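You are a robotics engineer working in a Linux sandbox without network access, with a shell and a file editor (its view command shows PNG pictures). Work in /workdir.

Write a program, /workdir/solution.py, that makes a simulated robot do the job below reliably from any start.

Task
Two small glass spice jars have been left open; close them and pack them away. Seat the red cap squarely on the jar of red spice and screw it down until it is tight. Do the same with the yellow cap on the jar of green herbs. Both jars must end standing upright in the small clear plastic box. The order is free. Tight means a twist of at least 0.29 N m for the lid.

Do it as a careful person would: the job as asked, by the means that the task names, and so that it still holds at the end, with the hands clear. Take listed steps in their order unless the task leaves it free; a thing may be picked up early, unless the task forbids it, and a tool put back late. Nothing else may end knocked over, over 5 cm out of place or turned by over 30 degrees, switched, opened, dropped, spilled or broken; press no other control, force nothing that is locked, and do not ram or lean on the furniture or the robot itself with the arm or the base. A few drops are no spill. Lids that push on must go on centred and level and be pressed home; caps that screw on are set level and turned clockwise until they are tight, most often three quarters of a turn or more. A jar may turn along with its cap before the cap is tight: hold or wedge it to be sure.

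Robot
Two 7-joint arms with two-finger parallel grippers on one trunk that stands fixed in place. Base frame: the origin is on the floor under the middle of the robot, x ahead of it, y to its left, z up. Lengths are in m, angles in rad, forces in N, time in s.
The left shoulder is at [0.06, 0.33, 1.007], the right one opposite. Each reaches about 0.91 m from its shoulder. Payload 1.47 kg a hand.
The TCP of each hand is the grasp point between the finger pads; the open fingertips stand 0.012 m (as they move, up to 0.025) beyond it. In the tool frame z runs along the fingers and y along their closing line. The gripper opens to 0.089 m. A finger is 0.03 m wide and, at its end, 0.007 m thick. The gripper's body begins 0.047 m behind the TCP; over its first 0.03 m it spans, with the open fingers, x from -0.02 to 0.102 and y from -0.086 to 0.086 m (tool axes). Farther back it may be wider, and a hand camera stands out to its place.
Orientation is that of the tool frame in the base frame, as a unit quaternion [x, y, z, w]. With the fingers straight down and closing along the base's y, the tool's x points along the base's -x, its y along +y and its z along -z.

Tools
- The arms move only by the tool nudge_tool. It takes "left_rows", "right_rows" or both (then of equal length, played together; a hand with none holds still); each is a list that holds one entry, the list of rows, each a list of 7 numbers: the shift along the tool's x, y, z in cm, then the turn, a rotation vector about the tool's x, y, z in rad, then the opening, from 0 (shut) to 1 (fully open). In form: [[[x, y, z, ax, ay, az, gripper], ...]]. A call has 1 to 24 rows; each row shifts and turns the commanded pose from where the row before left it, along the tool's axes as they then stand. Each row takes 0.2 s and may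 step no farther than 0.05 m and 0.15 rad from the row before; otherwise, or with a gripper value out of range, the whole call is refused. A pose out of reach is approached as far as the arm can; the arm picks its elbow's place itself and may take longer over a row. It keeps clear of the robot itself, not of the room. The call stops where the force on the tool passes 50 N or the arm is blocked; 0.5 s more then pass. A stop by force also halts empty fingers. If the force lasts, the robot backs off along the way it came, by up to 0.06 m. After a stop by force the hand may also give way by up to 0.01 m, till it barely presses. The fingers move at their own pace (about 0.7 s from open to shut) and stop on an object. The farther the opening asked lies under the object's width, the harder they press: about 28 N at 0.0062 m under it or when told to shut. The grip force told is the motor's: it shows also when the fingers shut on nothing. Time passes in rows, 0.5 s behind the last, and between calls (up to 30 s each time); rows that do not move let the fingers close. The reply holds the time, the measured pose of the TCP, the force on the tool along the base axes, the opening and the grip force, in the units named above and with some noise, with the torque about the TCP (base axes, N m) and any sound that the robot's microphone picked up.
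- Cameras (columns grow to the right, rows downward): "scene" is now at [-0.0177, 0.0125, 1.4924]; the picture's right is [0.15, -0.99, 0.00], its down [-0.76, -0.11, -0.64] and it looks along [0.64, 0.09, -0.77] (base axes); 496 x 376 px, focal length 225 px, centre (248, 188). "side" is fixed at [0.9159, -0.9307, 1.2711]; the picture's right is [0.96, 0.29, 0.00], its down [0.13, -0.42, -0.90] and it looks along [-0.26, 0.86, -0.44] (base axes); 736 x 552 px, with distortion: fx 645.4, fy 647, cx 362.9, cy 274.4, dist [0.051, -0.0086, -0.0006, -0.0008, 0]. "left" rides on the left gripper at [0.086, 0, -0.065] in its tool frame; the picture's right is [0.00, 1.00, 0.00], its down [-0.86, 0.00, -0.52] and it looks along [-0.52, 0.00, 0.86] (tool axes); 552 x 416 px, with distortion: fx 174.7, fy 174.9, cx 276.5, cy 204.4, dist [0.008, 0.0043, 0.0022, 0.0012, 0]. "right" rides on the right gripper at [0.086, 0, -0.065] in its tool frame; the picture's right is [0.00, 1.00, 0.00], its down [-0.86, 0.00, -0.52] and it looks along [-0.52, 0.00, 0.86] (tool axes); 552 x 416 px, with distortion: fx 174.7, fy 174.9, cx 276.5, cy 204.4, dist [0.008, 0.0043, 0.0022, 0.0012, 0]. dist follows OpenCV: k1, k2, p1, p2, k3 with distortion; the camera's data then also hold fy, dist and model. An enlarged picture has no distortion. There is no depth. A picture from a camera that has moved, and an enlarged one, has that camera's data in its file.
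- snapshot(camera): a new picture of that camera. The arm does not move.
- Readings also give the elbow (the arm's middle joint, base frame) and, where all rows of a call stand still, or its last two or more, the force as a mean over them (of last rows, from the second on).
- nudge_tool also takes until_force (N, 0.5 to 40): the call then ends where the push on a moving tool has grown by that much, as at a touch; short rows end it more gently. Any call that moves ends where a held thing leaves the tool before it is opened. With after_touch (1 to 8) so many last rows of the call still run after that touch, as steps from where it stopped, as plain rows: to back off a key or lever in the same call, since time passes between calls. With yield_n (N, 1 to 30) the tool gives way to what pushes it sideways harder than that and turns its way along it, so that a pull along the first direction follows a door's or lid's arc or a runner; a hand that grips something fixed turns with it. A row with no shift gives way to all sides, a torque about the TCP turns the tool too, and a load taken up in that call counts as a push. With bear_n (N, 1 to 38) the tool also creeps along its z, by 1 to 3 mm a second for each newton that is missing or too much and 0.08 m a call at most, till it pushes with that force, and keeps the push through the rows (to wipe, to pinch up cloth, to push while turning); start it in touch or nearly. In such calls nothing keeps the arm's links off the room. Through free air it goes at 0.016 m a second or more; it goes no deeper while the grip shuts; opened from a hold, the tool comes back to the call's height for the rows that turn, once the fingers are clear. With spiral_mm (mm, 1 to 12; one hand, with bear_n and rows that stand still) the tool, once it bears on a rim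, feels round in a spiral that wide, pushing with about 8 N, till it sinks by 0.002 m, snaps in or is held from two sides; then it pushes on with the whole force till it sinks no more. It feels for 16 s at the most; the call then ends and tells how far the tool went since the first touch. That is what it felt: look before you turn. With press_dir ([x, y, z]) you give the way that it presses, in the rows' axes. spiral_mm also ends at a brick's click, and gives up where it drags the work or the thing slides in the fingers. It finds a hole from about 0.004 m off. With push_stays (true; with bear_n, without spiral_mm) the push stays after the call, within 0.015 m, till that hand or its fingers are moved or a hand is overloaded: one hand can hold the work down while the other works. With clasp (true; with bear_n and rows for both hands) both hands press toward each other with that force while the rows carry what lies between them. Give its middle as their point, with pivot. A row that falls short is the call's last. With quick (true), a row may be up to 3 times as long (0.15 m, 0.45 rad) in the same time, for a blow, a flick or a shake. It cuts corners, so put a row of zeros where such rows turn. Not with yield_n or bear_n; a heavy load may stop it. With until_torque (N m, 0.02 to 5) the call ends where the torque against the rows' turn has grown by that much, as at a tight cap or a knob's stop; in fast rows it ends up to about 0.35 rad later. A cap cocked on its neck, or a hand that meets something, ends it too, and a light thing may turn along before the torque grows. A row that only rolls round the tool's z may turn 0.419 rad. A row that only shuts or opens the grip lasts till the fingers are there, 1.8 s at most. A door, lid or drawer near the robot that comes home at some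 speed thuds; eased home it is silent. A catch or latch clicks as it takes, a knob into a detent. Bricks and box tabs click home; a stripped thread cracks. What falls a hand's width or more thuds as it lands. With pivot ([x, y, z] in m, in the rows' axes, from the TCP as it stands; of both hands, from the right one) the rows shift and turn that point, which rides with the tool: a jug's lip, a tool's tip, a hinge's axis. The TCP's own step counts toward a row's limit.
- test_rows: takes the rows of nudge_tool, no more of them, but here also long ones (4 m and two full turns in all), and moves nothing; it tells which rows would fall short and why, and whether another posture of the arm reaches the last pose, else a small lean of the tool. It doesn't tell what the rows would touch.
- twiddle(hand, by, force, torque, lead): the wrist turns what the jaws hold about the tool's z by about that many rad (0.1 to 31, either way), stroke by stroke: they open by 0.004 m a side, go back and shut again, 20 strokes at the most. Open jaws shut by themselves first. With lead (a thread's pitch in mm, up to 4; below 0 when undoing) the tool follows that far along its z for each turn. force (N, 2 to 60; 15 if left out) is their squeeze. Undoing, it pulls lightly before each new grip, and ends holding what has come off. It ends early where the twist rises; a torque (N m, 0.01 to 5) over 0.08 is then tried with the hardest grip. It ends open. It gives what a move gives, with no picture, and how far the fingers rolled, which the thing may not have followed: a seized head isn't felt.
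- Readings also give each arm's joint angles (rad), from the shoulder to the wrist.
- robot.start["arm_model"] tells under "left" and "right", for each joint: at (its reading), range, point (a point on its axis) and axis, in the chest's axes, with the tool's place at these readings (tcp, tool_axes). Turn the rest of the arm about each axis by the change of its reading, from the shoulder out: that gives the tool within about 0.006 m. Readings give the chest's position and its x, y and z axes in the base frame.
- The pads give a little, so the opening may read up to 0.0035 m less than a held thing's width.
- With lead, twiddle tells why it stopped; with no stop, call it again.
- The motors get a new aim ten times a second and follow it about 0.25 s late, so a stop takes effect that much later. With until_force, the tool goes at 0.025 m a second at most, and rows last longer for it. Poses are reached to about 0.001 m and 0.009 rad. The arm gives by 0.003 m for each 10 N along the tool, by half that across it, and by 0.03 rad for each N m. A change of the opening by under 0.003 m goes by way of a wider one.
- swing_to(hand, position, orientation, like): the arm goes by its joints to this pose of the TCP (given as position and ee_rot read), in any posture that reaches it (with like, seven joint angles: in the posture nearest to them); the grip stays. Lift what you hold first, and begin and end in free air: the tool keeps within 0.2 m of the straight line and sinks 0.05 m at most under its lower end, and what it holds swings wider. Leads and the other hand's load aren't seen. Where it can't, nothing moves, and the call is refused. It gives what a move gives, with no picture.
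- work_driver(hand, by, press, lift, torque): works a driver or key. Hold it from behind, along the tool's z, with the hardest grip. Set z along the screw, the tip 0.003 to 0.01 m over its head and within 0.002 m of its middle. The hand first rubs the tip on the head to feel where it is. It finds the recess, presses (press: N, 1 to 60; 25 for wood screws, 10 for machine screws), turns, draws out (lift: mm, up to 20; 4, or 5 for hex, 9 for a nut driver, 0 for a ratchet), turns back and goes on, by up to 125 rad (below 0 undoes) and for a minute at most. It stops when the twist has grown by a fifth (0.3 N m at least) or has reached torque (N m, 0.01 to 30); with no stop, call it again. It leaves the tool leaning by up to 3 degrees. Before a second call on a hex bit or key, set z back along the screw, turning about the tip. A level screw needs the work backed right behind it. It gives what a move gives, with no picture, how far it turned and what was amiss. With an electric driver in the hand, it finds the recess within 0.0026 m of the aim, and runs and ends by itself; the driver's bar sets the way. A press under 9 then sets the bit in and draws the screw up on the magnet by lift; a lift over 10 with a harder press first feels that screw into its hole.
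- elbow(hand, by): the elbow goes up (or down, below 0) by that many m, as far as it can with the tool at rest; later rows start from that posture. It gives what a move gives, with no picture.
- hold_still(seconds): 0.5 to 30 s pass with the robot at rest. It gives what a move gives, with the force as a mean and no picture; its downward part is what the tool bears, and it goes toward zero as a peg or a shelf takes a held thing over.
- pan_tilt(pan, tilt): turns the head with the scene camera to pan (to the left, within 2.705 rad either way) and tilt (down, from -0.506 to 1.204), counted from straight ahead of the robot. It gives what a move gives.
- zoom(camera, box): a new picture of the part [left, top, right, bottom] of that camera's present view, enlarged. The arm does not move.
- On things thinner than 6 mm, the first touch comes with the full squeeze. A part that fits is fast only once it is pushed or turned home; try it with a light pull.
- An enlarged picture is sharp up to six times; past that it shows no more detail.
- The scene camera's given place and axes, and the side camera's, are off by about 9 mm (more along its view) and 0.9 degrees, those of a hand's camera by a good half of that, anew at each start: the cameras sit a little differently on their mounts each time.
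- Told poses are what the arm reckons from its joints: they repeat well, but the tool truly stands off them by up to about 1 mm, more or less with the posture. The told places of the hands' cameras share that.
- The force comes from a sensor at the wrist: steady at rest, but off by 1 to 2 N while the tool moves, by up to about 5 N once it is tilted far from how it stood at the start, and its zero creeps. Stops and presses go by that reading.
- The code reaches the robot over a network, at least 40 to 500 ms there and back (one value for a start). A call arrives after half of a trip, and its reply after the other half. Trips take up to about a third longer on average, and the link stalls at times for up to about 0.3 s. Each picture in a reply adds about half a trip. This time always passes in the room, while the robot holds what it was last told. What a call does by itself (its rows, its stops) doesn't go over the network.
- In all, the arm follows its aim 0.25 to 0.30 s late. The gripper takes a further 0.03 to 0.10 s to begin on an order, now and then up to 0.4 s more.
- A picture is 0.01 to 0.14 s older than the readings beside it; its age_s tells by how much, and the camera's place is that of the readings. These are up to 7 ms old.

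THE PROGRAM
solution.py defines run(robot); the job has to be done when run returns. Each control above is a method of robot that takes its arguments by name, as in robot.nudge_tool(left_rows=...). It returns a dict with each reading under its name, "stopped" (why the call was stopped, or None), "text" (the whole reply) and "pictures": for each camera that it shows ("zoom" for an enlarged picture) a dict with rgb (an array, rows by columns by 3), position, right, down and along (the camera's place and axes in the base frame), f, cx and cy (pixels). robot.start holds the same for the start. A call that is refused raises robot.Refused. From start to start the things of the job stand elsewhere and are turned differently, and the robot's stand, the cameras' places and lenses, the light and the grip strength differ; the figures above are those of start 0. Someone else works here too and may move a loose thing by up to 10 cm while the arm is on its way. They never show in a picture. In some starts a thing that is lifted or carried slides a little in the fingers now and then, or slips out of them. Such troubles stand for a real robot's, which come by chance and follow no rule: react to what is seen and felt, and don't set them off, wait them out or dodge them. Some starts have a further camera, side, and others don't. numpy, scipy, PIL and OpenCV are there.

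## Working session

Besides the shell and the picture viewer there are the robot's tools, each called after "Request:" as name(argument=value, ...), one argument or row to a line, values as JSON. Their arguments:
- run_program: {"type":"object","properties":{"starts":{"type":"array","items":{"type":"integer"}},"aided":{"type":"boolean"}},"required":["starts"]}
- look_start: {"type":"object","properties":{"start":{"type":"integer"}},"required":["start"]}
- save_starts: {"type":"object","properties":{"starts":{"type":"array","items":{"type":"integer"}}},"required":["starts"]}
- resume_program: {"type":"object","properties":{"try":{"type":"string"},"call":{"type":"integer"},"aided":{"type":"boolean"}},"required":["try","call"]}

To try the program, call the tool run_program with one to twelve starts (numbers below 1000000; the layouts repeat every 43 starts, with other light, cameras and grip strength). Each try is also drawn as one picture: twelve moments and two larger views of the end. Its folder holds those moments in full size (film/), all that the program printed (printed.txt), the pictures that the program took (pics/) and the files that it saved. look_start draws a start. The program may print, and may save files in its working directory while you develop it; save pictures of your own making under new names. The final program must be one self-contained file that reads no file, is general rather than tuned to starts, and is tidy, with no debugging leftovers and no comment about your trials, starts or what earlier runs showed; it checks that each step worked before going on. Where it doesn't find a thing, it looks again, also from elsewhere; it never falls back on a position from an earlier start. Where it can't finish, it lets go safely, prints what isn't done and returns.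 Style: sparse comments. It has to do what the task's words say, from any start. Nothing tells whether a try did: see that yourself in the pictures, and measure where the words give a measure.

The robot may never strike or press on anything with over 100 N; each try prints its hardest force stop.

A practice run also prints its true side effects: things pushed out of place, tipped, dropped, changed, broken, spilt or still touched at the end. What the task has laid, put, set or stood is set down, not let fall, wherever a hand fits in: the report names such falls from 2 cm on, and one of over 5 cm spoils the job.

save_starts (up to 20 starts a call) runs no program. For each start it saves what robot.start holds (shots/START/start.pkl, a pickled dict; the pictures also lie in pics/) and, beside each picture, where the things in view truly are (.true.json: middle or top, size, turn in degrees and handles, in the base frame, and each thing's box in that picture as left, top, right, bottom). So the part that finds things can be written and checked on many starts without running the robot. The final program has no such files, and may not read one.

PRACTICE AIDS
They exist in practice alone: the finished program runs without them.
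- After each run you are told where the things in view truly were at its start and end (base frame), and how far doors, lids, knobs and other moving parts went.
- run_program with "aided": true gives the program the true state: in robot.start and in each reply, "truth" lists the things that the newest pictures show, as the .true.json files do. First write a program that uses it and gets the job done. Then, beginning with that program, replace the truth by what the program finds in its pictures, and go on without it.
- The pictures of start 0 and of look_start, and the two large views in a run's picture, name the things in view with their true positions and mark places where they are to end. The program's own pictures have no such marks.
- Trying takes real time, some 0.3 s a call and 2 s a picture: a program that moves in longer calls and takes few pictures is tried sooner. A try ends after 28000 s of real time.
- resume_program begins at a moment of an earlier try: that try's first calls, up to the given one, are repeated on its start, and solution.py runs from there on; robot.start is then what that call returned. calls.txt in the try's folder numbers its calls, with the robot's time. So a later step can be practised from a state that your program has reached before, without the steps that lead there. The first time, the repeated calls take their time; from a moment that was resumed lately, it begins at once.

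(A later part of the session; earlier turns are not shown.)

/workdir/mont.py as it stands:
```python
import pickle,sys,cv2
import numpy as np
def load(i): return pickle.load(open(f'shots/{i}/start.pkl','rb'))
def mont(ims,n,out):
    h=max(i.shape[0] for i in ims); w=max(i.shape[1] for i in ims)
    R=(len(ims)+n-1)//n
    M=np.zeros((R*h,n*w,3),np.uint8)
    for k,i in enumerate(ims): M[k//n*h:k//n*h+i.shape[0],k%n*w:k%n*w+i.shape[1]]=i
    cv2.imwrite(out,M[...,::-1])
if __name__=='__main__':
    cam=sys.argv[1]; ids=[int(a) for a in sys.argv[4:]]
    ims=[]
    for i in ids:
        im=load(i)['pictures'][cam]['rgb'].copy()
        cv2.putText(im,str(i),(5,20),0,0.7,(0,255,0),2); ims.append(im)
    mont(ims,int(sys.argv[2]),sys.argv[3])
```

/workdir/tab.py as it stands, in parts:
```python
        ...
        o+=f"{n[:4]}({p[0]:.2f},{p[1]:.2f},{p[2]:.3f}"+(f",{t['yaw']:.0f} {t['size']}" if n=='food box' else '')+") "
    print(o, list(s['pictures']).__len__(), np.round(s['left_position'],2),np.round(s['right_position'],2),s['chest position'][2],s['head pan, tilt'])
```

View /workdir/v/a.png

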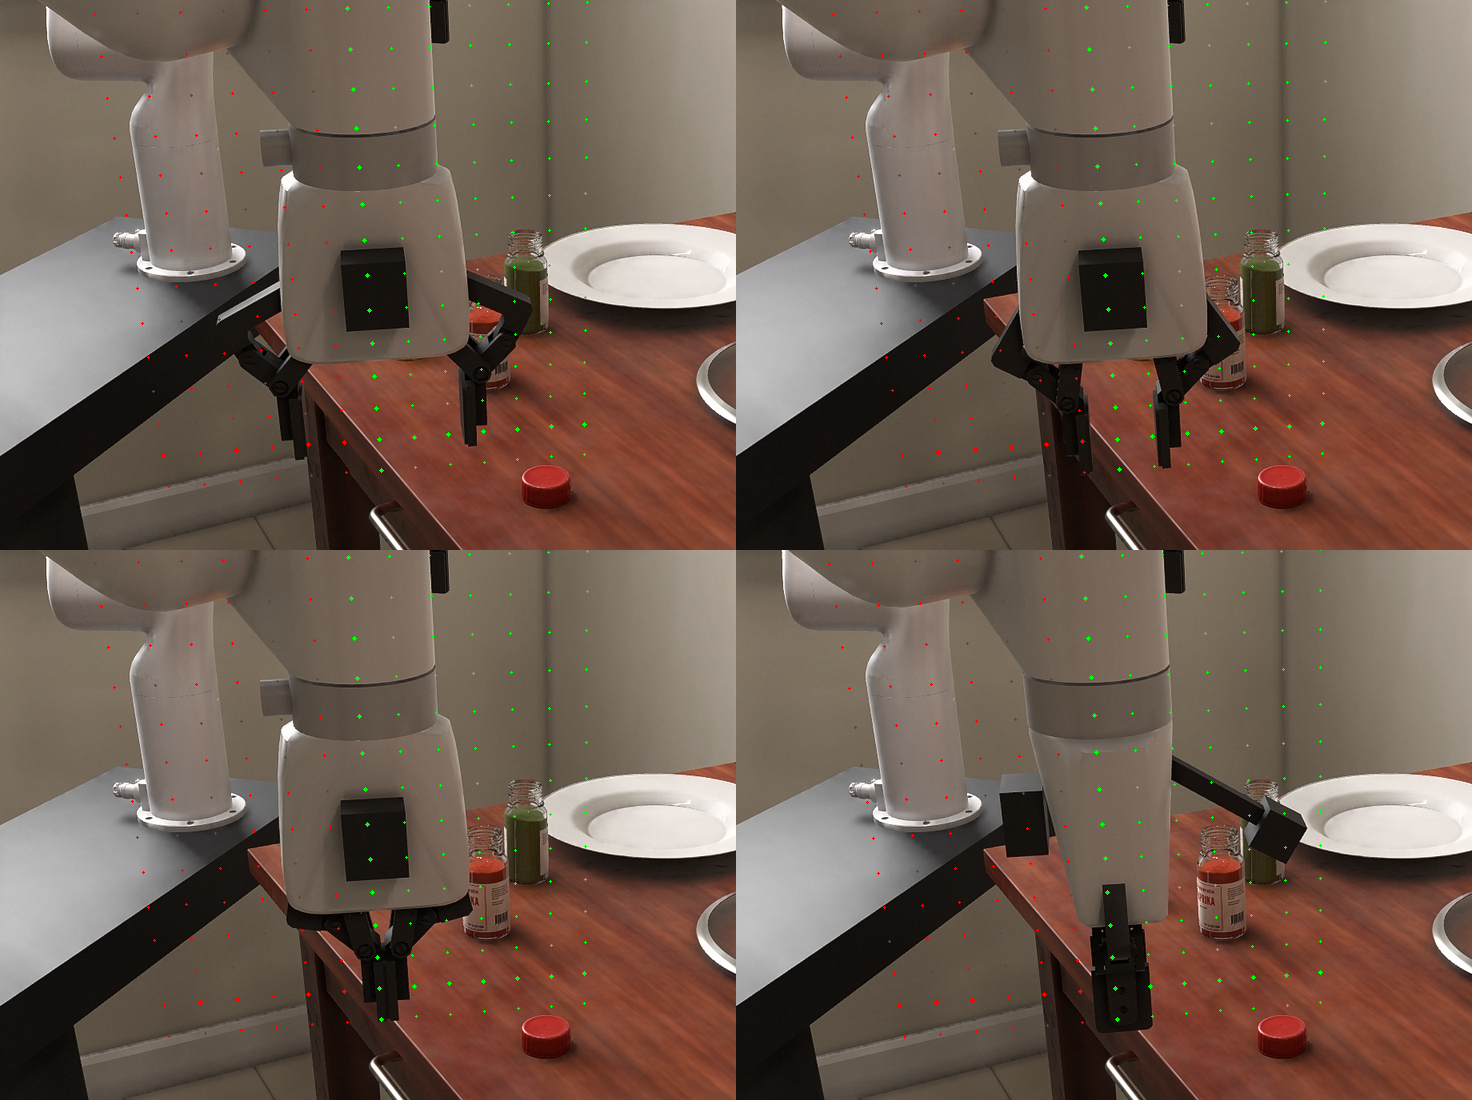

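```bash
mkdir -p /workdir/src; cd /workdir; cat > src/a_kin.py <<'E'
import cv2
import numpy as np
from scipy import ndimage, optimize, spatial
from scipy.spatial.transform import Rotation

UP = np.array([0.0, 0.0, 1.0])
OPEN = 0.089


def unit(v):
    return v / np.linalg.norm(v, axis=-1, keepdims=True)


def turn(vector):
    return Rotation.from_rotvec(vector).as_matrix()


def turn_of(matrix):
    return Rotation.from_matrix(matrix).as_rotvec()


def heading(angle):
    return np.array([np.cos(angle), np.sin(angle), 0.0])


def bearing(v):
    return np.arctan2(v[1], v[0])


def wrap(angle):
    return (angle + np.pi) % (2 * np.pi) - np.pi


def facing(azimuth, pitch):
    """Tool axes with the fingers pointing along azimuth, pitched down, closing level."""
    z = np.cos(pitch) * heading(azimuth) - np.sin(pitch) * UP
    y = heading(azimuth - np.pi / 2)
    return np.column_stack([np.cross(y, z), y, z])


def line(a, b, n, radius):
    return [[*p, radius] for p in np.linspace(a, b, n)]


def hand_balls(width):
    """Balls (x, y, z, radius) that cover the hand, in the tool frame."""
    w = width / 2
    tip = 0.025 - 0.013 * (width / OPEN) ** 2
    balls = line([0.045, 0, -0.108], [0.075, 0, -0.084], 3, 0.008) + [[0.088, 0, -0.070, 0.019]]
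    balls += line([0, 0, -0.16], [0, 0, -0.25], 4, 0.044)
    balls += line([-0.041, 0, -0.098], [-0.041, 0, -0.114], 2, 0.019)
    balls += line([0, -0.033, -0.066], [0, 0.033, -0.066], 5, 0.023)
    balls += line([0, -0.026, -0.095], [0, 0.026, -0.095], 3, 0.031)
    balls += line([0, -0.014, -0.125], [0, 0.014, -0.125], 2, 0.038)
    for s in (-1, 1):
        balls += line([0, s * (w + 0.014), tip - 0.045], [0, s * (0.047 + 0.68 * w), tip - 0.078], 3, 0.012)
        for x in (-0.011, 0, 0.011):
            balls += line([x, s * (w + 0.004), tip - 0.004], [x, s * (w + 0.008), tip - 0.036], 5, 0.005)
    return np.array(balls)


class Chain:
    """Kinematics of one arm; every method takes a stack of postures."""

    def __init__(self, start, side):
        model = start["arm_model"][side]
        axes, origin = np.array(start["chest axes"]).T, np.array(start["chest position"])
        self.zero = np.array(model["at"])
        self.low, self.high = np.array(model["range"]).T
        self.points = np.array(model["point"]) @ axes.T + origin
        self.axes = unit(np.array(model["axis"]) @ axes.T)
        self.tcp = axes @ model["tcp"] + origin
        self.tool = Rotation.from_matrix(axes @ np.array(model["tool_axes"]).T).as_matrix()
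        self.shoulder = self.points[0]
        self.skew = np.array([np.cross(np.eye(3), a) for a in self.axes])
        p, a = self.points, self.axes
        crook = p[4] + a[4] * ((p[3] - p[4]) @ a[4]) * 0.75
        top = p[6] + a[6] * ((p[5] - p[6]) @ a[6])
        self.links = [
            (0, line(p[0] - 0.25 * UP, p[0], 5, 0.07) + line(p[1] - 0.06 * a[1], p[1] + 0.06 * a[1], 2, 0.065)),
            (2, line(0.7 * p[0] + 0.3 * p[2], p[2], 4, 0.06) + line(p[3] - 0.06 * a[3], p[3] + 0.06 * a[3], 3, 0.055)),
            (4, line(p[3], crook, 3, 0.06)[1:] + line(crook, p[4], 5, 0.055)[1:]
             + line(p[5] - 0.05 * a[5], p[5] + 0.05 * a[5], 2, 0.045)),
            (5, line(p[5], top, 3, 0.045)[1:] + [[*(p[5] + p[6]) / 2, 0.04]]),
        ]

    def frames(self, q):
        d = np.atleast_2d(q) - self.zero
        R, t, out = np.broadcast_to(np.eye(3), (len(d), 3, 3)), np.zeros((len(d), 3)), []
        for j, K in enumerate(self.skew):
            step = np.eye(3) + np.sin(d[:, j, None, None]) * K + (1 - np.cos(d[:, j, None, None])) * (K @ K)
            at = R @ self.points[j] + t
            R = R @ step
            t = at - R @ self.points[j]
            out.append((R, t))
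        return out

    def pose(self, q):
        R, t = self.frames(q)[-1]
        return R @ self.tcp + t, R @ self.tool

    def solve(self, q, p, R, rounds=12):
        """Nearest postures that reach the poses, and whether they do."""
        q = np.array(np.atleast_2d(q), float)
        for k in range(rounds + 1):
            frames = self.frames(q)
            tcp = frames[-1][0] @ self.tcp + frames[-1][1]
            error = np.hstack([p - tcp, 0.3 * turn_of(R @ (frames[-1][0] @ self.tool).swapaxes(1, 2))])
            size = np.linalg.norm(error, axis=1)
            if k == rounds or size.max() < 2e-4:
                break
            J = np.empty((len(q), 6, 7))
            for j, (F, t) in enumerate(frames):
                axis = F @ self.axes[j]
                J[:, :3, j] = np.cross(axis, tcp - F @ self.points[j] - t)
                J[:, 3:, j] = 0.3 * axis
            damping = (1e-5 + 0.05 * size ** 2)[:, None, None] * np.eye(6)
            dq = (J.swapaxes(1, 2) @ np.linalg.solve(J @ J.swapaxes(1, 2) + damping, error[..., None]))[..., 0]
            dq *= np.minimum(1, 0.6 / (np.abs(dq).max(1, keepdims=True) + 1e-9))
            q = np.clip(q + dq, self.low, self.high)
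        return q, size < 1e-3

    def slack(self, q):
        return np.minimum(q - self.low, self.high - q).min(-1)

    def stretch(self, q):
        R, t = self.frames(q)[4]
        return np.linalg.norm(R @ self.points[5] + t - self.shoulder, axis=1)

    def balls(self, q, width):
        """Centres and radii of the balls that cover the arm, the hand's last."""
        frames = self.frames(q)
        hand = hand_balls(width)
        hand[:, :3] = hand[:, :3] @ self.tool.T + self.tcp
        parts = [(j, np.array(b)) for j, b in self.links] + [(6, hand)]
        centres = [b[:, :3] @ frames[j][0].swapaxes(1, 2) + frames[j][1][:, None] for j, b in parts]
        return np.concatenate(centres, 1), np.concatenate([b[:, 3] for _, b in parts])
E
cat > t1.py <<'E'
import sys,time; sys.path.insert(0,'src')
from a_kin import *
from mont import load
from lay import truth
np.set_printoptions(precision=2,suppress=True,linewidth=200)
s=load(0); C=Chain(s,'left')
s2=load(22); print(C.pose(np.array(s2['left_joint angles'])), s2['left_position'])
print(facing(np.pi,np.pi/2), facing(0,0.2))
rng=np.random.default_rng(0)
for jar in ([0.35,0.11],[0.52,0.21],[0.53,0.08],[0.73,-0.09],[0.29,-0.37]):
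  jar=np.array([*jar,0.76]); a0=bearing(jar-C.shoulder)
  for name,pitch,flip in (('up',np.radians(10),False),('down',np.radians(40),True)):
    out=[]
    for da in range(-120,121,20):
        R=facing(a0+np.radians(da),pitch)
        if flip: R=R@turn([0,0,np.pi])
        p=jar+0.05*UP-0.01*R[:,2]
        q,ok=C.solve(rng.uniform(C.low,C.high,(150,7)),p,R,40)
        c,r=C.balls(q,0.043); nl=sum(len(b) for _,b in C.links)
        low=(c[:,7:nl,2]-r[7:nl]).min(1)-0.76
        col=(np.linalg.norm(c[:,18:,:2]-C.shoulder[:2],axis=2)-r[18:]-0.07).min(1)
        ok&=(low>0.03)&(C.slack(q)>0.15)&(col>0.02)
        out.append(f"{da}:{ok.sum()}")
    print(jar[:2],name,' '.join(out))
E
time python3 t1.py
```

```text
(array([[ 0.46, -0.01,  0.99]]), array([[[-1., -0., -0.],
        [-0.,  1., -0.],
        [ 0., -0., -1.]]])) [0.4622, -0.0116, 0.9921]
[[-1.  0. -0.]
 [ 0.  1.  0.]
 [ 0.  0. -1.]] [[ 0.2   0.    0.98]
 [ 0.   -1.    0.  ]
 [ 0.98  0.   -0.2 ]]
[0.35 0.11] up -120:14 -100:9 -80:15 -60:14 -40:11 -20:7 0:0 20:3 40:5 60:11 80:7 100:8 120:14
[0.35 0.11] down -120:37 -100:38 -80:47 -60:43 -40:42 -20:25 0:12 20:18 40:27 60:45 80:40 100:43 120:38
[0.52 0.21] up -120:16 -100:19 -80:19 -60:22 -40:10 -20:11 0:5 20:6 40:13 60:21 80:24 100:23 120:21
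[0.52 0.21] down -120:38 -100:37 -80:43 -60:43 -40:45 -20:50 0:36 20:28 40:46 60:43 80:40 100:50 120:35
[0.53 0.08] up -120:0 -100:23 -80:24 -60:16 -40:13 -20:8 0:4 20:7 40:13 60:23 80:12 100:19 120:0
[0.53 0.08] down -120:42 -100:40 -80:50 -60:54 -40:49 -20:39 0:43 20:35 40:40 60:50 80:33 100:45 120:33
[ 0.73 -0.09] up -120:0 -100:0 -80:0 -60:11 -40:14 -20:8 0:0 20:7 40:26 60:12 80:0 100:0 120:0
[ 0.73 -0.09] down -120:0 -100:0 -80:0 -60:30 -40:38 -20:15 0:57 20:25 40:37 60:36 80:0 100:0 120:0
[ 0.29 -0.37] up -120:0 -100:0 -80:0 -60:17 -40:19 -20:9 0:0 20:8 40:15 60:17 80:0 100:0 120:0
[ 0.29 -0.37] down -120:0 -100:0 -80:0 -60:28 -40:39 -20:44 0:50 20:47 40:34 60:49 80:0 100:0 120:0
real	0m6.251s
user	0m6.099s
sys	0m0.132s
```

```bash
cd /workdir; cat > t2.py <<'E'
import sys,time; sys.path.insert(0,'src')
from a_kin import *
np.set_printoptions(precision=0,suppress=True,linewidth=200)
def place(p,R,w):
    b=hand_balls(w); return b[:,:3]@R.T+p,b[:,3]
for flip,pitch,h,out in [(0,5,.057,.01),(0,10,.049,.01),(0,15,.041,.01),(1,30,.063,.01),(1,35,.055,.01),(1,40,.047,.01),(1,45,.04,.01),(1,50,.035,.008),(1,40,.045,.014)]:
    R=facing(0,np.radians(pitch))
    if flip: R=R@turn([0,0,np.pi])
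    c,r=place(h*UP-out*R[:,2],R,0.043)
    jar=np.hypot(np.maximum(np.hypot(c[:18,0],c[:18,1])-0.0215,0),np.maximum(c[:18,2]-0.1,0))-r[:18]
    g=[]
    for psi in range(0,181,15):
        c2,r2=place(0.111*UP,facing(np.radians(psi),np.pi/2),0.047)
        g.append((np.linalg.norm(c[:,None]-c2,axis=2)-r[:,None]-r2).min())
    print(flip,pitch,h,'table',round((c[:,2]-r).min()*1000),'jar',round(jar.min()*1000),np.array(g)*1000)
E
python3 t2.py
```

```text
0 5 0.057 table 7 jar 31 [ 15.  15.  15.  15.   7.  -6. -13.  -6.   7.  15.  15.   1.  -5.]
0 10 0.049 table 8 jar 30 [ 21.  20.  19.  12.   1. -11. -18. -11.   1.  12.  18.   6.   2.]
0 15 0.041 table 10 jar 29 [ 20.  19.  14.   7.  -3. -16. -25. -16.  -3.   7.  14.  13.  10.]
1 30 0.063 table 8 jar 21 [  0.   1.   1.   0.   1.  -6. -13.  -6.   1.   0.   1.  -7. -17.]
1 35 0.055 table 10 jar 18 [  6.   7.   7.   6.   2. -10. -16. -10.   2.   6.   7.  -6. -15.]
1 40 0.047 table 12 jar 14 [ 13.  12.   7.   3.  -3. -15. -24. -15.  -3.   3.   5.  -7. -14.]
1 45 0.04 table 15 jar 9 [ 15.   9.   3.  -1.  -5. -17. -25. -17.  -5.  -1.   1. -16. -25.]
1 50 0.035 table 15 jar 3 [  8.   3.  -4.  -7. -10. -18. -26. -18. -10.  -7.  -6. -26. -37.]
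1 40 0.045 table 13 jar 17 [ 13.  12.  10.   6.  -1. -14. -21. -14.  -1.   6.   6.  -5. -12.]
```

```bash
cd /workdir; cat > src/x_exp.py <<'E'

import pickle
np.set_printoptions(precision=4,suppress=True,linewidth=200)
class H:
    def __init__(s,robot,side,st):
        s.robot,s.side,s.st=robot,side,st; s.C=Chain(robot.start,side); s.g=1.0
    p=property(lambda s:np.array(s.st['r'][s.side+'_position']))
    R=property(lambda s:Rotation.from_quat(s.st['r'][s.side+'_ee_rot']).as_matrix())
    q=property(lambda s:np.array(s.st['r'][s.side+'_joint angles']))
    w=property(lambda s:s.st['r'][s.side+'_gripper_width'])
    def show(s,r,tag=''):
        s.st['r']=r; h=s.side
        extra=[l for l in r['text'].split('\n') if not any(l.startswith(k) for k in ('t:','left_','right_','chest','head','truth')) and 'allow a turn' not in l]
        print(tag,h,r['t'],s.p,'F',r[h+'_force'],'T',r[h+'_ft_torque'],'w',s.w,r[h+'_gripper_force'],'q',s.q,r['stopped'],extra)
        return r
    def rows(s,rr,tag='',**k):
        return s.show(s.robot.nudge_tool(**{s.side+'_rows':[[[float(x) for x in r] for r in rr]]},**k),tag)
    def mk(s,p1,R1=None,step=0.04):
        p0,R0=s.p,s.R; R1=R0 if R1 is None else R1
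        rv=turn_of(R0.T@R1)
        n=max(1,int(np.ceil(max(np.linalg.norm(p1-p0)/step,np.linalg.norm(rv)/0.14))))
        return [[*(100*(R0@turn(rv*k/n)).T@(p1-p0)/n),*(rv/n),s.g] for k in range(n)]
    def move(s,p1,R1=None,step=0.04,tag='',**k):
        pred=s.q
        p0,R0=s.p,s.R;R2=R0 if R1 is None else R1
        for t in np.linspace(0,1,20)[1:]: pred,_=s.C.solve(pred,p0+t*(p1-p0),R0@turn(t*turn_of(R0.T@R2)))
        r=s.rows(s.mk(p1,R1,step),tag,**k); print('    pred err',s.q-pred[0],'pos',(s.p-p1)*1000); return r
    def grip(s,w):
        s.g=w/OPEN; return s.rows([[0,0,0,0,0,0,s.g]],'grip')
    def swing(s,p,R,like):
        return s.show(s.robot.swing_to(hand=s.side,position=[float(x) for x in p],orientation=[float(x) for x in Rotation.from_matrix(R).as_quat()],like=[float(x) for x in like]),'swing')
def tr(r,name,near=None):
    c=[t for t in r['truth'] if t['name'].startswith(name) and 'centre' in t]
    if near is not None: c.sort(key=lambda t:np.linalg.norm(np.array(t['centre'][:2])-near[:2]))
    return c[0]
def side(robot,p,size=0.1):
    c=robot.start['pictures']['side']; d=p-c['position']; z=d@c['along']
    u,w=c['cx']+c['f']*(d@c['right'])/z, c['cy']+c['f']*(d@c['down'])/z; k=c['f']*size/z
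    return robot.zoom(camera='side',box=[max(0,int(u-k*1.33)),max(0,int(w-k)),min(736,int(u+k*1.33)),min(552,int(w+k))])
def run(robot):
    st={'r':robot.start}; L,Rr=H(robot,'left',st),H(robot,'right',st)
    jar=np.array(tr(robot.start,'oregano')['centre']); jar[2]=0.76
    cap=np.array(tr(robot.start,'lid',np.array([0.4,0.3]))['centre']); cap[2]=0.76
    az=np.radians(-75); pitch=np.radians(10)
    L.move(L.p+[-0.05,0.22,0.05])
    D=facing(az,np.pi/2)
    Rr.g=0.06/OPEN
    Rr.move(np.array([*cap[:2],0.98]),facing(az+np.pi/2,np.pi/2))
    Rr.move(np.array([*cap[:2],0.95]),D)
    Rr.move(cap+0.04*UP)
    robot.snapshot(camera='right')
    Rr.move(cap+0.0*UP,step=0.003,until_force=3,tag='touch table')
    Rr.move(Rr.p+0.003*UP)
    Rr.move(cap+0.025*UP)
    Rr.grip(0.03)
    Rr.move(cap+0.2*UP)
    robot.snapshot(camera='right'); r=side(robot,Rr.p,0.06); print(tr(r,'lid',cap))
    Rr.move(Rr.p+[0,-0.15,0.0])
    Rh=facing(az,pitch); p=jar+0.049*UP-0.01*Rh[:,2]
    pre=p-0.08*heading(az)
    rng=np.random.default_rng(0); C=L.C
    q,ok=C.solve(rng.uniform(C.low,C.high,(300,7)),pre,Rh,40)
    c,r=C.balls(q,0.043); nl=sum(len(b) for _,b in C.links)
    low=(c[:,7:nl,2]-r[7:nl]).min(1)-0.76
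    ok&=(low>0.03)&(C.slack(q)>0.3); q=q[ok]
    q=q[np.argmin(np.linalg.norm(q-L.q,axis=1))]; print('q',q)
    qh,_=C.solve(q,pre+0.15*UP,Rh)
    L.swing(pre+0.15*UP,Rh,qh[0]); print(qh)
    L.move(pre)
    robot.snapshot(camera='left')
    L.move(p,step=0.015)
    L.grip(0.0)
    robot.snapshot(camera='left')
    Rr.move(jar+0.17*UP,D)
    robot.snapshot(camera='right')
    Rr.move(jar+0.135*UP,D)
    robot.snapshot(camera='right'); robot.snapshot(camera='left'); side(robot,jar+0.1*UP,0.12)
    for a in (-1.5,-1.2,-0.9,-0.6,0.6,0.9,1.2,1.5):
        print(a,robot.test_rows(right_rows=[[[0,0,2.5,0,0,0,Rr.g],[0,0,0,0,0,a,Rr.g]]])['text'][:200])
    Rr.move(jar+0.1*UP,step=0.002,until_force=3,tag='touch')
    r=side(robot,jar+0.1*UP,0.06); print(tr(r,'lid',jar)); robot.snapshot(camera='left')
E
cat src/a_kin.py src/x_exp.py > solution.py
```

```text
(no output)
```

Request:
run_program(
  starts=[6],
  aided=true,
)

```text
start 6: the program ran to its end; ended at 38 s after 36 calls; force stops 0; side effects: spice jar is still touched; spice jar/cap is still touched; picture: runs/006_start6/film.png
truly, at the start (base frame, m): paprika jar middle [0.533, -0.003, 0.81], turned -151.0 degrees; oregano jar middle [0.46, 0.12, 0.81], turned -150.0 degrees; food box top [0.728, -0.149, 0.764], turned 143.0 degrees; lid middle [0.396, 0.156, 0.769], turned -45.0 degrees; serving plate middle [0.583, 0.407, 0.772], turned -45.0 degrees; lid middle [0.608, -0.07, 0.769], turned -45.0 degrees; left table drawer middle [0.6, 0.106, 0.661], slid to 0.0 (shut 0.0, open 0.32); food box middle [0.728, -0.149, 0.79], turned 143.0 degrees; glass pan lid middle [0.802, 0.181, 0.796], turned -15.0 degrees
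truly, at the end (base frame, m): paprika jar middle [0.533, -0.003, 0.81], turned -151.0 degrees; oregano jar middle [0.46, 0.12, 0.81], turned -150.0 degrees; lid middle [0.46, 0.119, 0.858], turned -49.0 degrees; lid middle [0.608, -0.07, 0.769], turned -45.0 degrees; serving plate middle [0.583, 0.407, 0.772], turned -45.0 degrees; glass pan lid middle [0.802, 0.181, 0.796], turned -15.0 degrees; food box middle [0.728, -0.149, 0.79], turned 143.0 degrees
truly, parts that move: left table drawer slides from 0 (shut) to 320 (open) mm: 0 at the start, 0 to 0 on the way, 0 at the end; dial turns from 0 (shut) to 355 (open) degrees: 0 at the start, 0 to 0 on the way, 0 at the end
2, 0.04, 0.0] w 0.0383 19.4 q [ 2.225  0.354 -1.569  2.025  0.391  1.143  1.796] None []
    pred err [ 0.0083  0.0186 -0.0135  0.0031  0.0217  0.0042 -0.0122] pos [-1.3 -0.  -0.5]
q [ 1.4388 -1.4011 -2.0102  2.6241  0.1243  0.4021 -2.0996]
swing left 24.1 [0.4369 0.2064 0.9603] F [-0.8, -0.4, 0.4] T [0.04, 0.01, 0.13] w 0.0888 0.1 q [ 1.243 -1.276 -1.532  2.731  0.264  0.49  -1.782] None []
[[ 1.2402 -1.273  -1.5295  2.7347  0.2709  0.4855 -1.7905]]
 left 25.8 [0.4373 0.2073 0.811 ] F [-0.6, -0.5, 0.3] T [0.04, 0.02, 0.11] w 0.0888 0.0 q [ 1.438 -1.4   -2.009  2.62   0.12   0.408 -2.094] None []
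    pred err [-0.0057 -0.0055 -0.0006 -0.0002 -0.0173 -0.0012  0.009 ] pos [0.5544 0.5134 0.2635]
 left 28.0 [0.4575 0.1297 0.8109] F [-0.7, -0.4, 0.4] T [0.04, 0.02, 0.12] w 0.0888 0.1 q [ 1.688 -1.532 -1.986  2.604  0.127  0.143 -2.066] None []
    pred err [-0.0014 -0.0007 -0.0011  0.0016 -0.0147 -0.0013  0.0127] pos [0.0489 0.1875 0.1635]
grip left 29.5 [0.4573 0.1296 0.811 ] F [-0.7, -0.5, 0.4] T [0.05, 0.03, 0.12] w 0.0413 20.5 q [ 1.688 -1.532 -1.986  2.606  0.127  0.141 -2.066] None []
 right 31.3 [0.4612 0.12   0.9304] F [0.2, -0.3, -0.1] T [0.04, 0.01, 0.0] w 0.0383 19.2 q [ 1.562  0.723 -1.023  1.471  0.625  1.297  1.789] None []
    pred err [-0.0136 -0.0137  0.0256 -0.0018 -0.0226 -0.0097  0.0092] pos [1.2 0.  0.4]
 right 32.5 [0.4595 0.1198 0.8949] F [0.3, -0.5, -0.5] T [0.07, 0.04, -0.01] w 0.0383 20.1 q [ 1.571  0.766 -1.014  1.525  0.679  1.234  1.766] None []
    pred err [ 0.0078  0.0102 -0.0162 -0.003   0.0192  0.0106 -0.0031] pos [-0.5 -0.2 -0.1]
-1.5 every row is in reach
-1.2 every row is in reach
-0.9 every row is in reach
-0.6 every row is in reach
0.6 every row is in reach
0.9 every row is in reach
1.2 every row is in reach
1.5 every row is in reach
touch right 37.8 [0.46   0.1199 0.8727] F [0.6, 0.1, 0.4] T [0.01, -0.06, 0.0] w 0.0383 19.7 q [ 1.562  0.787 -0.99   1.552  0.696  1.187  1.754] stopped in row 14 (right hand): the force on the tool changed by as much as was asked; the commanded pose now lies on the row's line, as far along as the tool got ["stopped in row 14 (right hand): the force on the tool changed by as much as was asked; the commanded pose now lies on the row's line, as far along as the tool got"]
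    pred err [ 0.0021 -0.0203 -0.0083 -0.0097 -0.0215  0.0179  0.0101] pos [ 0.  -0.1 12.7]
{'name': 'lid', 'centre': [0.46, 0.119, 0.858], 'size': [0.039, 0.039, 0.018], 'yaw': -49.0, 'tilt': 0, 'foot_top_z': [0.848, 0.867]}
```

```bash
cd /workdir; head -26 runs/006_start6/printed.txt | cut -c1-260; ls runs/006_start6/pics | grep png; cat > pm.py <<'E'
import sys,cv2,glob
from mont import mont
d=sys.argv[1]; n=int(sys.argv[2]); ims=[]
for k in sys.argv[3:]:
    for f in sorted(glob.glob(f'{d}/pics/{k}*.png')):
        im=cv2.imread(f)[...,::-1].copy()
        if im.shape[1]>560: im=cv2.resize(im,(552,int(552*im.shape[0]/im.shape[1])),interpolation=cv2.INTER_AREA)
        cv2.putText(im,f.split('/')[-1][:-4],(5,20),0,0.6,(0,255,0),2); ims.append(im)
mont(ims,n,'v/a.png')
E
python3 pm.py runs/006_start6 3 00[1-9] 0[1-9]
```

```text
 left 1.9 [0.3763 0.4007 1.0502] F [-0.4, -0.1, -0.1] T [0.03, -0.05, 0.0] w 0.0888 0.1 q [ 0.984 -0.902 -0.787  2.248 -0.588  1.611 -2.744] None []
    pred err [-0.0056  0.001   0.0008  0.002   0.0028 -0.005  -0.0045] pos [ 0.2 -0.1 -0.3]
 right 7.1 [0.3961 0.156  0.9796] F [0.0, -0.2, -0.3] T [0.04, 0.01, -0.01] w 0.0599 0.1 q [ 1.588  0.553 -0.848  1.443  0.415  1.337  0.456] None []
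    pred err [-0.006   0.0044  0.0057 -0.0065 -0.0016  0.0055  0.0024] pos [ 0.1  0.  -0.4]
 right 10.2 [0.3966 0.156  0.9496] F [0.1, 0.0, 0.6] T [0.0, 0.01, 0.01] w 0.0599 0.1 q [ 1.751  0.7   -1.107  1.501  0.634  1.33   1.897] None []
    pred err [ 0.0008 -0.0032  0.0019  0.0039 -0.0034 -0.0072 -0.0004] pos [ 0.6  0.  -0.4]
 right 11.8 [0.3964 0.1555 0.8002] F [0.1, -0.3, 0.0] T [0.03, 0.01, 0.0] w 0.0599 0.0 q [ 1.709  0.88  -0.96   1.66   0.812  1.049  1.794] None []
    pred err [ 0.0024  0.0051 -0.0062 -0.0019  0.0019  0.0061 -0.0045] pos [ 0.4 -0.5  0.2]
touch table right 14.4 [0.3962 0.1559 0.7812] F [0.3, -0.2, 0.8] T [0.01, 0.09, -0.01] w 0.0599 0.1 q [ 1.691  0.906 -0.929  1.66   0.833  1.016  1.784] stopped in row 9 (right hand): the force on the tool changed by as much as was asked; the commanded pose no
    pred err [ 0.0106 -0.0363 -0.0231 -0.0011 -0.0328  0.0305  0.0139] pos [ 0.2 -0.1 21.2]
 right 15.4 [0.3961 0.1562 0.7845] F [0.4, -0.2, -0.2] T [0.02, 0.06, -0.01] w 0.0599 0.0 q [ 1.695  0.899 -0.932  1.663  0.829  1.018  1.785] None []
    pred err [ 0.0013 -0.0009  0.0005  0.0011 -0.0009 -0.0025  0.0006] pos [-0.1  0.3  0.3]
 right 16.3 [0.3962 0.1562 0.7843] F [0.2, -0.1, -0.2] T [0.01, 0.04, -0.01] w 0.0599 0.1 q [ 1.695  0.899 -0.932  1.662  0.829  1.018  1.785] None []
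    pred err [-0.0002  0.0017  0.0007 -0.0022 -0.0002 -0.0001  0.0003] pos [ 0.2  0.2 -0.7]
grip right 17.6 [0.3962 0.1561 0.7845] F [0.0, -0.5, 0.3] T [0.03, 0.01, -0.01] w 0.0389 15.7 q [ 1.695  0.899 -0.932  1.662  0.827  1.019  1.785] None []
 right 19.3 [0.3965 0.155  0.96  ] F [0.3, -0.2, -0.4] T [0.03, 0.04, -0.01] w 0.0389 15.9 q [ 1.745  0.684 -1.103  1.485  0.614  1.349  1.906] None []
    pred err [-0.0036 -0.0072  0.0084  0.0039 -0.0092 -0.0049  0.0031] pos [ 0.5 -1.   0. ]
{'name': 'lid', 'centre': [0.397, 0.155, 0.945], 'size': [0.039, 0.039, 0.018], 'yaw': -45.0, 'tilt': 0, 'foot_top_z': [0.936, 0.954]}
 right 21.8 [0.3952 0.005  0.9595] F [0.2, 0.1, -0.4] T [-0.02, 0.04, 0.0] w 0.0383 19.4 q [ 2.225  0.354 -1.569  2.025  0.391  1.143  1.796] None []
    pred err [ 0.0083  0.0186 -0.0135  0.0031  0.0217  0.0042 -0.0122] pos [-1.3 -0.  -0.5]
q [ 1.4388 -1.4011 -2.0102  2.6241  0.1243  0.4021 -2.0996]
swing left 24.1 [0.4369 0.2064 0.9603] F [-0.8, -0.4, 0.4] T [0.04, 0.01, 0.13] w 0.0888 0.1 q [ 1.243 -1.276 -1.532  2.731  0.264  0.49  -1.782] None []
[[ 1.2402 -1.273  -1.5295  2.7347  0.2709  0.4855 -1.7905]]
 left 25.8 [0.4373 0.2073 0.811 ] F [-0.6, -0.5, 0.3] T [0.04, 0.02, 0.11] w 0.0888 0.0 q [ 1.438 -1.4   -2.009  2.62   0.12   0.408 -2.094] None []
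    pred err [-0.0057 -0.0055 -0.0006 -0.0002 -0.0173 -0.0012  0.009 ] pos [0.5544 0.5134 0.2635]
 left 28.0 [0.4575 0.1297 0.8109] F [-0.7, -0.4, 0.4] T [0.04, 0.02, 0.12] w 0.0888 0.1 q [ 1.688 -1.532 -1.986  2.604  0.127  0.143 -2.066] None []
000_left.png
000_right.png
000_scene.png
000_side.png
006_right.png
013_right.png
014_zoom.png
020_left.png
023_left.png
026_right.png
028_right.png
029_left.png
030_zoom.png
041_zoom.png
042_left.png
```

View /workdir/v/a.png

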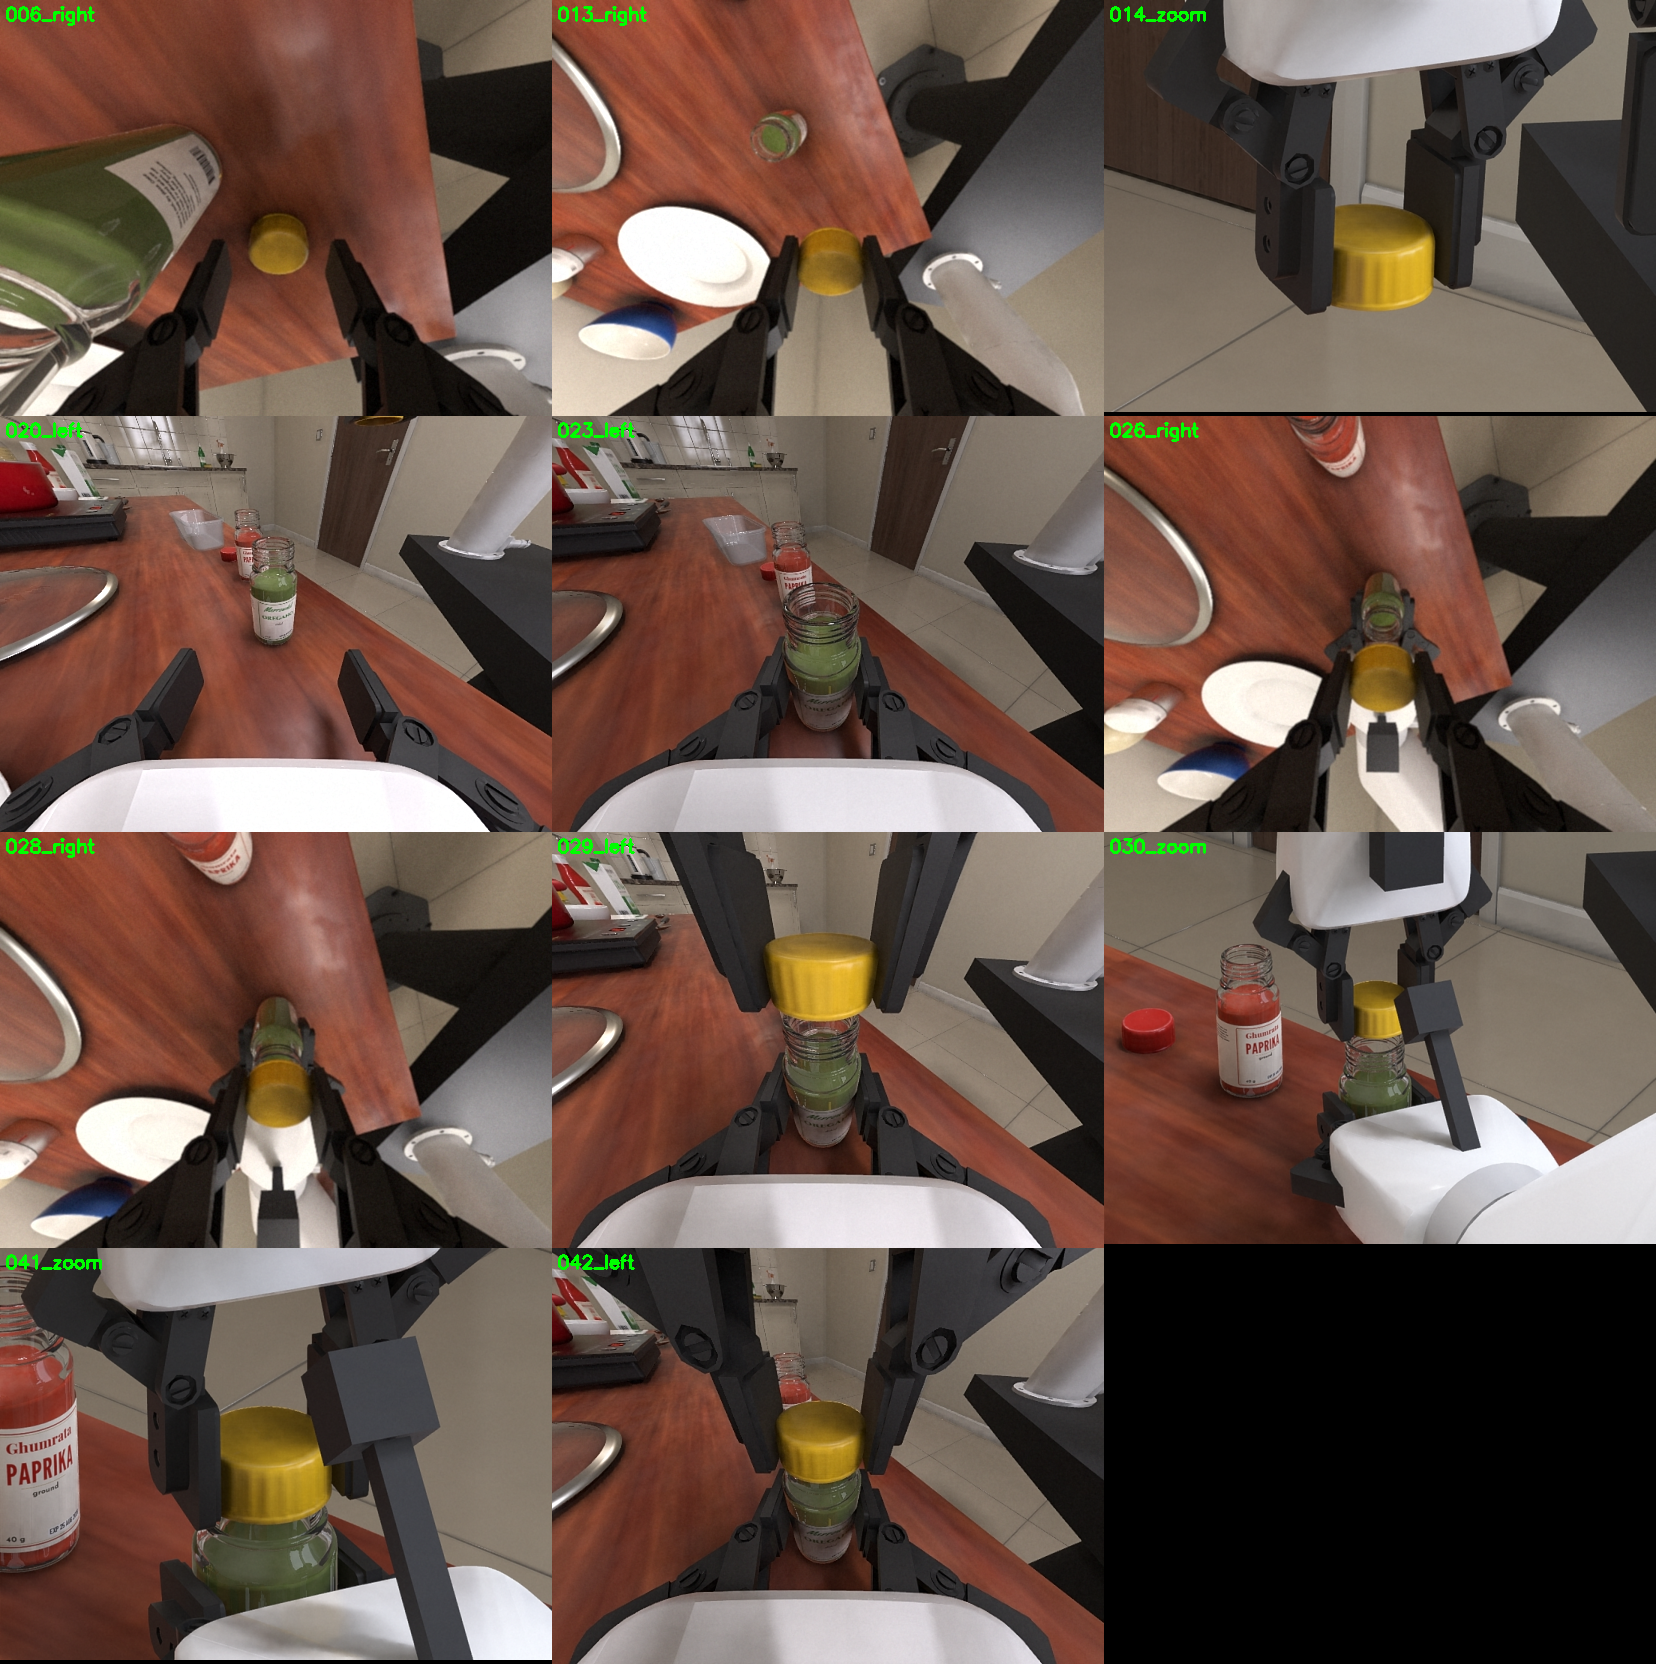

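```bash
cd /workdir; python3 - <<'E'
s=open('src/x_exp.py').read()
i=s.index('def run')
open('src/x_base.py','w').write(s[:i])
open('src/x_exp.py','w').write('''def run(robot):
    st={'r':robot.start}; L,Rr=H(robot,'left',st),H(robot,'right',st)
    jar=np.array([0.46,0.12,0.76]); Rr.g=0.0; L.g=0
    def info():
        r=robot.hold_still(seconds=0.5); st['r']=r
        l=tr(r,'lid',jar); j=tr(r,'oreg')
        print('   z',Rr.p[2],'yaw',round(bearing(Rr.R[:,0]),3),'F',r['right_force'],'T',r['right_ft_torque'][2],'LT',r['left_ft_torque'][2],'w',Rr.w,r['right_gripper_force'],l['centre'],l['yaw'],l['tilt'],'jar',j['centre'],j['yaw'],j['tilt'])
    def rows(rr,**k):
        r=robot.nudge_tool(right_rows=[rr],**k); st['r']=r
        extra=[l for l in r['text'].split('\\n') if not any(l.startswith(k) for k in ('t:','left_','right_','chest','head','truth')) and 'allow a turn' not in l]
        if extra: print(r['t'],extra)
        return r
    rows([[0,0,0,0,0,0,0]]); info()
    rows([[0,0,0,0,0,0,0]]*3,bear_n=5); info()
    rows([[0,0,0,0,0,-0.15,0]]*4,bear_n=5); info()
    for k in range(8):
        for i in range(3):
            r=rows([[0,0,0,0,0,0.1,0]]*4,bear_n=5,until_torque=0.35); info()
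            if r['stopped']: break
        if r['stopped']: break
        g=0.049/OPEN
        rows([[0,0,0,0,0,0,g]]); 
        a=wrap(np.radians(-75)+0.6-bearing(Rr.R[:,0]))
        rows([[0,0,0,0,0,-a/4,g]]*4); rows([[0,0,0,0,0,0,0]]); print('regrip'); info()
    for k in range(4):
        r=rows([[0,0,0,0,0,0.02,0]]*2); info()
    side(robot,jar+0.1*UP,0.06); robot.snapshot(camera='left')
''')
E
cat src/a_kin.py src/x_base.py src/x_exp.py > solution.py
```

```text
(no output)
```

Request:
resume_program(
  try="runs/006_start6",
  call=36,
  aided=true,
)

```text
start 6: the program crashed; ended at 103 s after 50 calls; force stops 0; side effects: spice jar is still touched; spice jar/cap is still touched; picture: runs/007_start6/film.png
truly, at the start (base frame, m): paprika jar middle [0.533, -0.003, 0.81], turned -151.0 degrees; oregano jar middle [0.46, 0.12, 0.81], turned -150.0 degrees; food box top [0.728, -0.149, 0.764], turned 143.0 degrees; lid middle [0.396, 0.156, 0.769], turned -45.0 degrees; serving plate middle [0.583, 0.407, 0.772], turned -45.0 degrees; lid middle [0.608, -0.07, 0.769], turned -45.0 degrees; left table drawer middle [0.6, 0.106, 0.661], slid to 0.0 (shut 0.0, open 0.32); food box middle [0.728, -0.149, 0.79], turned 143.0 degrees; glass pan lid middle [0.802, 0.181, 0.796], turned -15.0 degrees
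truly, at the end (base frame, m): paprika jar middle [0.533, -0.003, 0.81], turned -151.0 degrees; oregano jar middle [0.459, 0.124, 0.81], turned -126.0 degrees; lid middle [0.459, 0.124, 0.855], turned 65.0 degrees; lid middle [0.608, -0.07, 0.769], turned -45.0 degrees; serving plate middle [0.583, 0.407, 0.772], turned -45.0 degrees; glass pan lid middle [0.802, 0.181, 0.796], turned -15.0 degrees; food box middle [0.728, -0.149, 0.79], turned 143.0 degrees
truly, parts that move: left table drawer slides from 0 (shut) to 320 (open) mm: 0 at the start, 0 to 0 on the way, 0 at the end; dial turns from 0 (shut) to 355 (open) degrees: 0 at the start, 0 to 0 on the way, 0 at the end
, 0.123, 0.856] -134.0 0 jar [0.458, 0.124, 0.81] -125.0 0
   z 0.8683 yaw -1.916 F [-1.1, 2.1, 3.3] T 0.04 LT 0.08 w 0.0383 20.1 [0.459, 0.124, 0.856] -157.0 1 jar [0.459, 0.124, 0.81] -125.0 0
regrip
   z 0.8666 yaw -0.707 F [2.3, 2.2, -0.3] T -0.01 LT 0.12 w 0.0389 19.7 [0.457, 0.122, 0.856] -157.0 0 jar [0.457, 0.123, 0.81] -125.0 0
   z 0.8663 yaw -1.108 F [1.1, 0.7, 4.9] T 0.0 LT 0.08 w 0.0389 19.5 [0.458, 0.124, 0.856] 180.0 0 jar [0.458, 0.124, 0.81] -125.0 0
   z 0.8661 yaw -1.509 F [-1.6, -1.3, 5.4] T 0.0 LT 0.1 w 0.0389 20.1 [0.459, 0.124, 0.856] 157.0 0 jar [0.459, 0.124, 0.81] -125.0 0
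   z 0.866 yaw -1.909 F [-2.8, -0.5, 5.5] T 0.02 LT 0.1 w 0.0389 19.7 [0.459, 0.124, 0.855] 134.0 1 jar [0.459, 0.124, 0.81] -125.0 0
regrip
   z 0.8638 yaw -0.713 F [2.3, 1.6, 0.2] T -0.02 LT 0.11 w 0.0389 20.0 [0.457, 0.123, 0.855] 134.0 0 jar [0.457, 0.123, 0.81] -125.0 0
   z 0.8635 yaw -1.108 F [1.3, 1.3, 3.8] T 0.03 LT 0.07 w 0.0389 20.0 [0.458, 0.123, 0.855] 111.0 0 jar [0.458, 0.123, 0.81] -125.0 0
   z 0.8634 yaw -1.504 F [-1.5, -0.8, 5.5] T 0.16 LT -0.1 w 0.0389 20.0 [0.459, 0.124, 0.855] 88.0 0 jar [0.459, 0.124, 0.81] -125.0 0
92.9 ['stopped in row 4 (right hand): the torque grew by the amount asked; the commanded pose is now the measured one']
   z 0.863 yaw -1.822 F [0.5, 0.9, -0.3] T -0.35 LT 0.44 w 0.0383 19.5 [0.459, 0.124, 0.855] 70.0 0 jar [0.459, 0.124, 0.81] -125.0 0
   z 0.863 yaw -1.845 F [-0.1, 0.1, -0.3] T 0.24 LT -0.09 w 0.0383 19.3 [0.459, 0.124, 0.855] 69.0 0 jar [0.459, 0.124, 0.81] -126.0 0
   z 0.863 yaw -1.877 F [-1.2, -0.4, -0.4] T 0.54 LT -0.38 w 0.0383 19.9 [0.459, 0.124, 0.855] 67.0 0 jar [0.459, 0.124, 0.81] -126.0 0
   z 0.863 yaw -1.919 F [-0.2, -0.4, 0.0] T 0.52 LT -0.38 w 0.0383 19.2 [0.459, 0.124, 0.855] 65.0 0 jar [0.459, 0.124, 0.81] -126.0 0
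   z 0.863 yaw -1.958 F [-2.3, -0.3, 0.2] T 0.56 LT -0.42 w 0.0383 19.6 [0.459, 0.124, 0.855] 65.0 0 jar [0.459, 0.124, 0.81] -126.0 0
Traceback (most recent call last):
  File "solution.py", line 203, in run
    side(robot,jar+0.1*UP,0.06); robot.snapshot(camera='left')
    ~~~~^^^^^^^^^^^^^^^^^^^^^^^
  File "solution.py", line 174, in side
    c=robot.start['pictures']['side']; d=p-c['position']; z=d@c['along']
      ~~~~~~~~~~~~~~~~~~~~~~~^^^^^^^^
KeyError: 'side'
```

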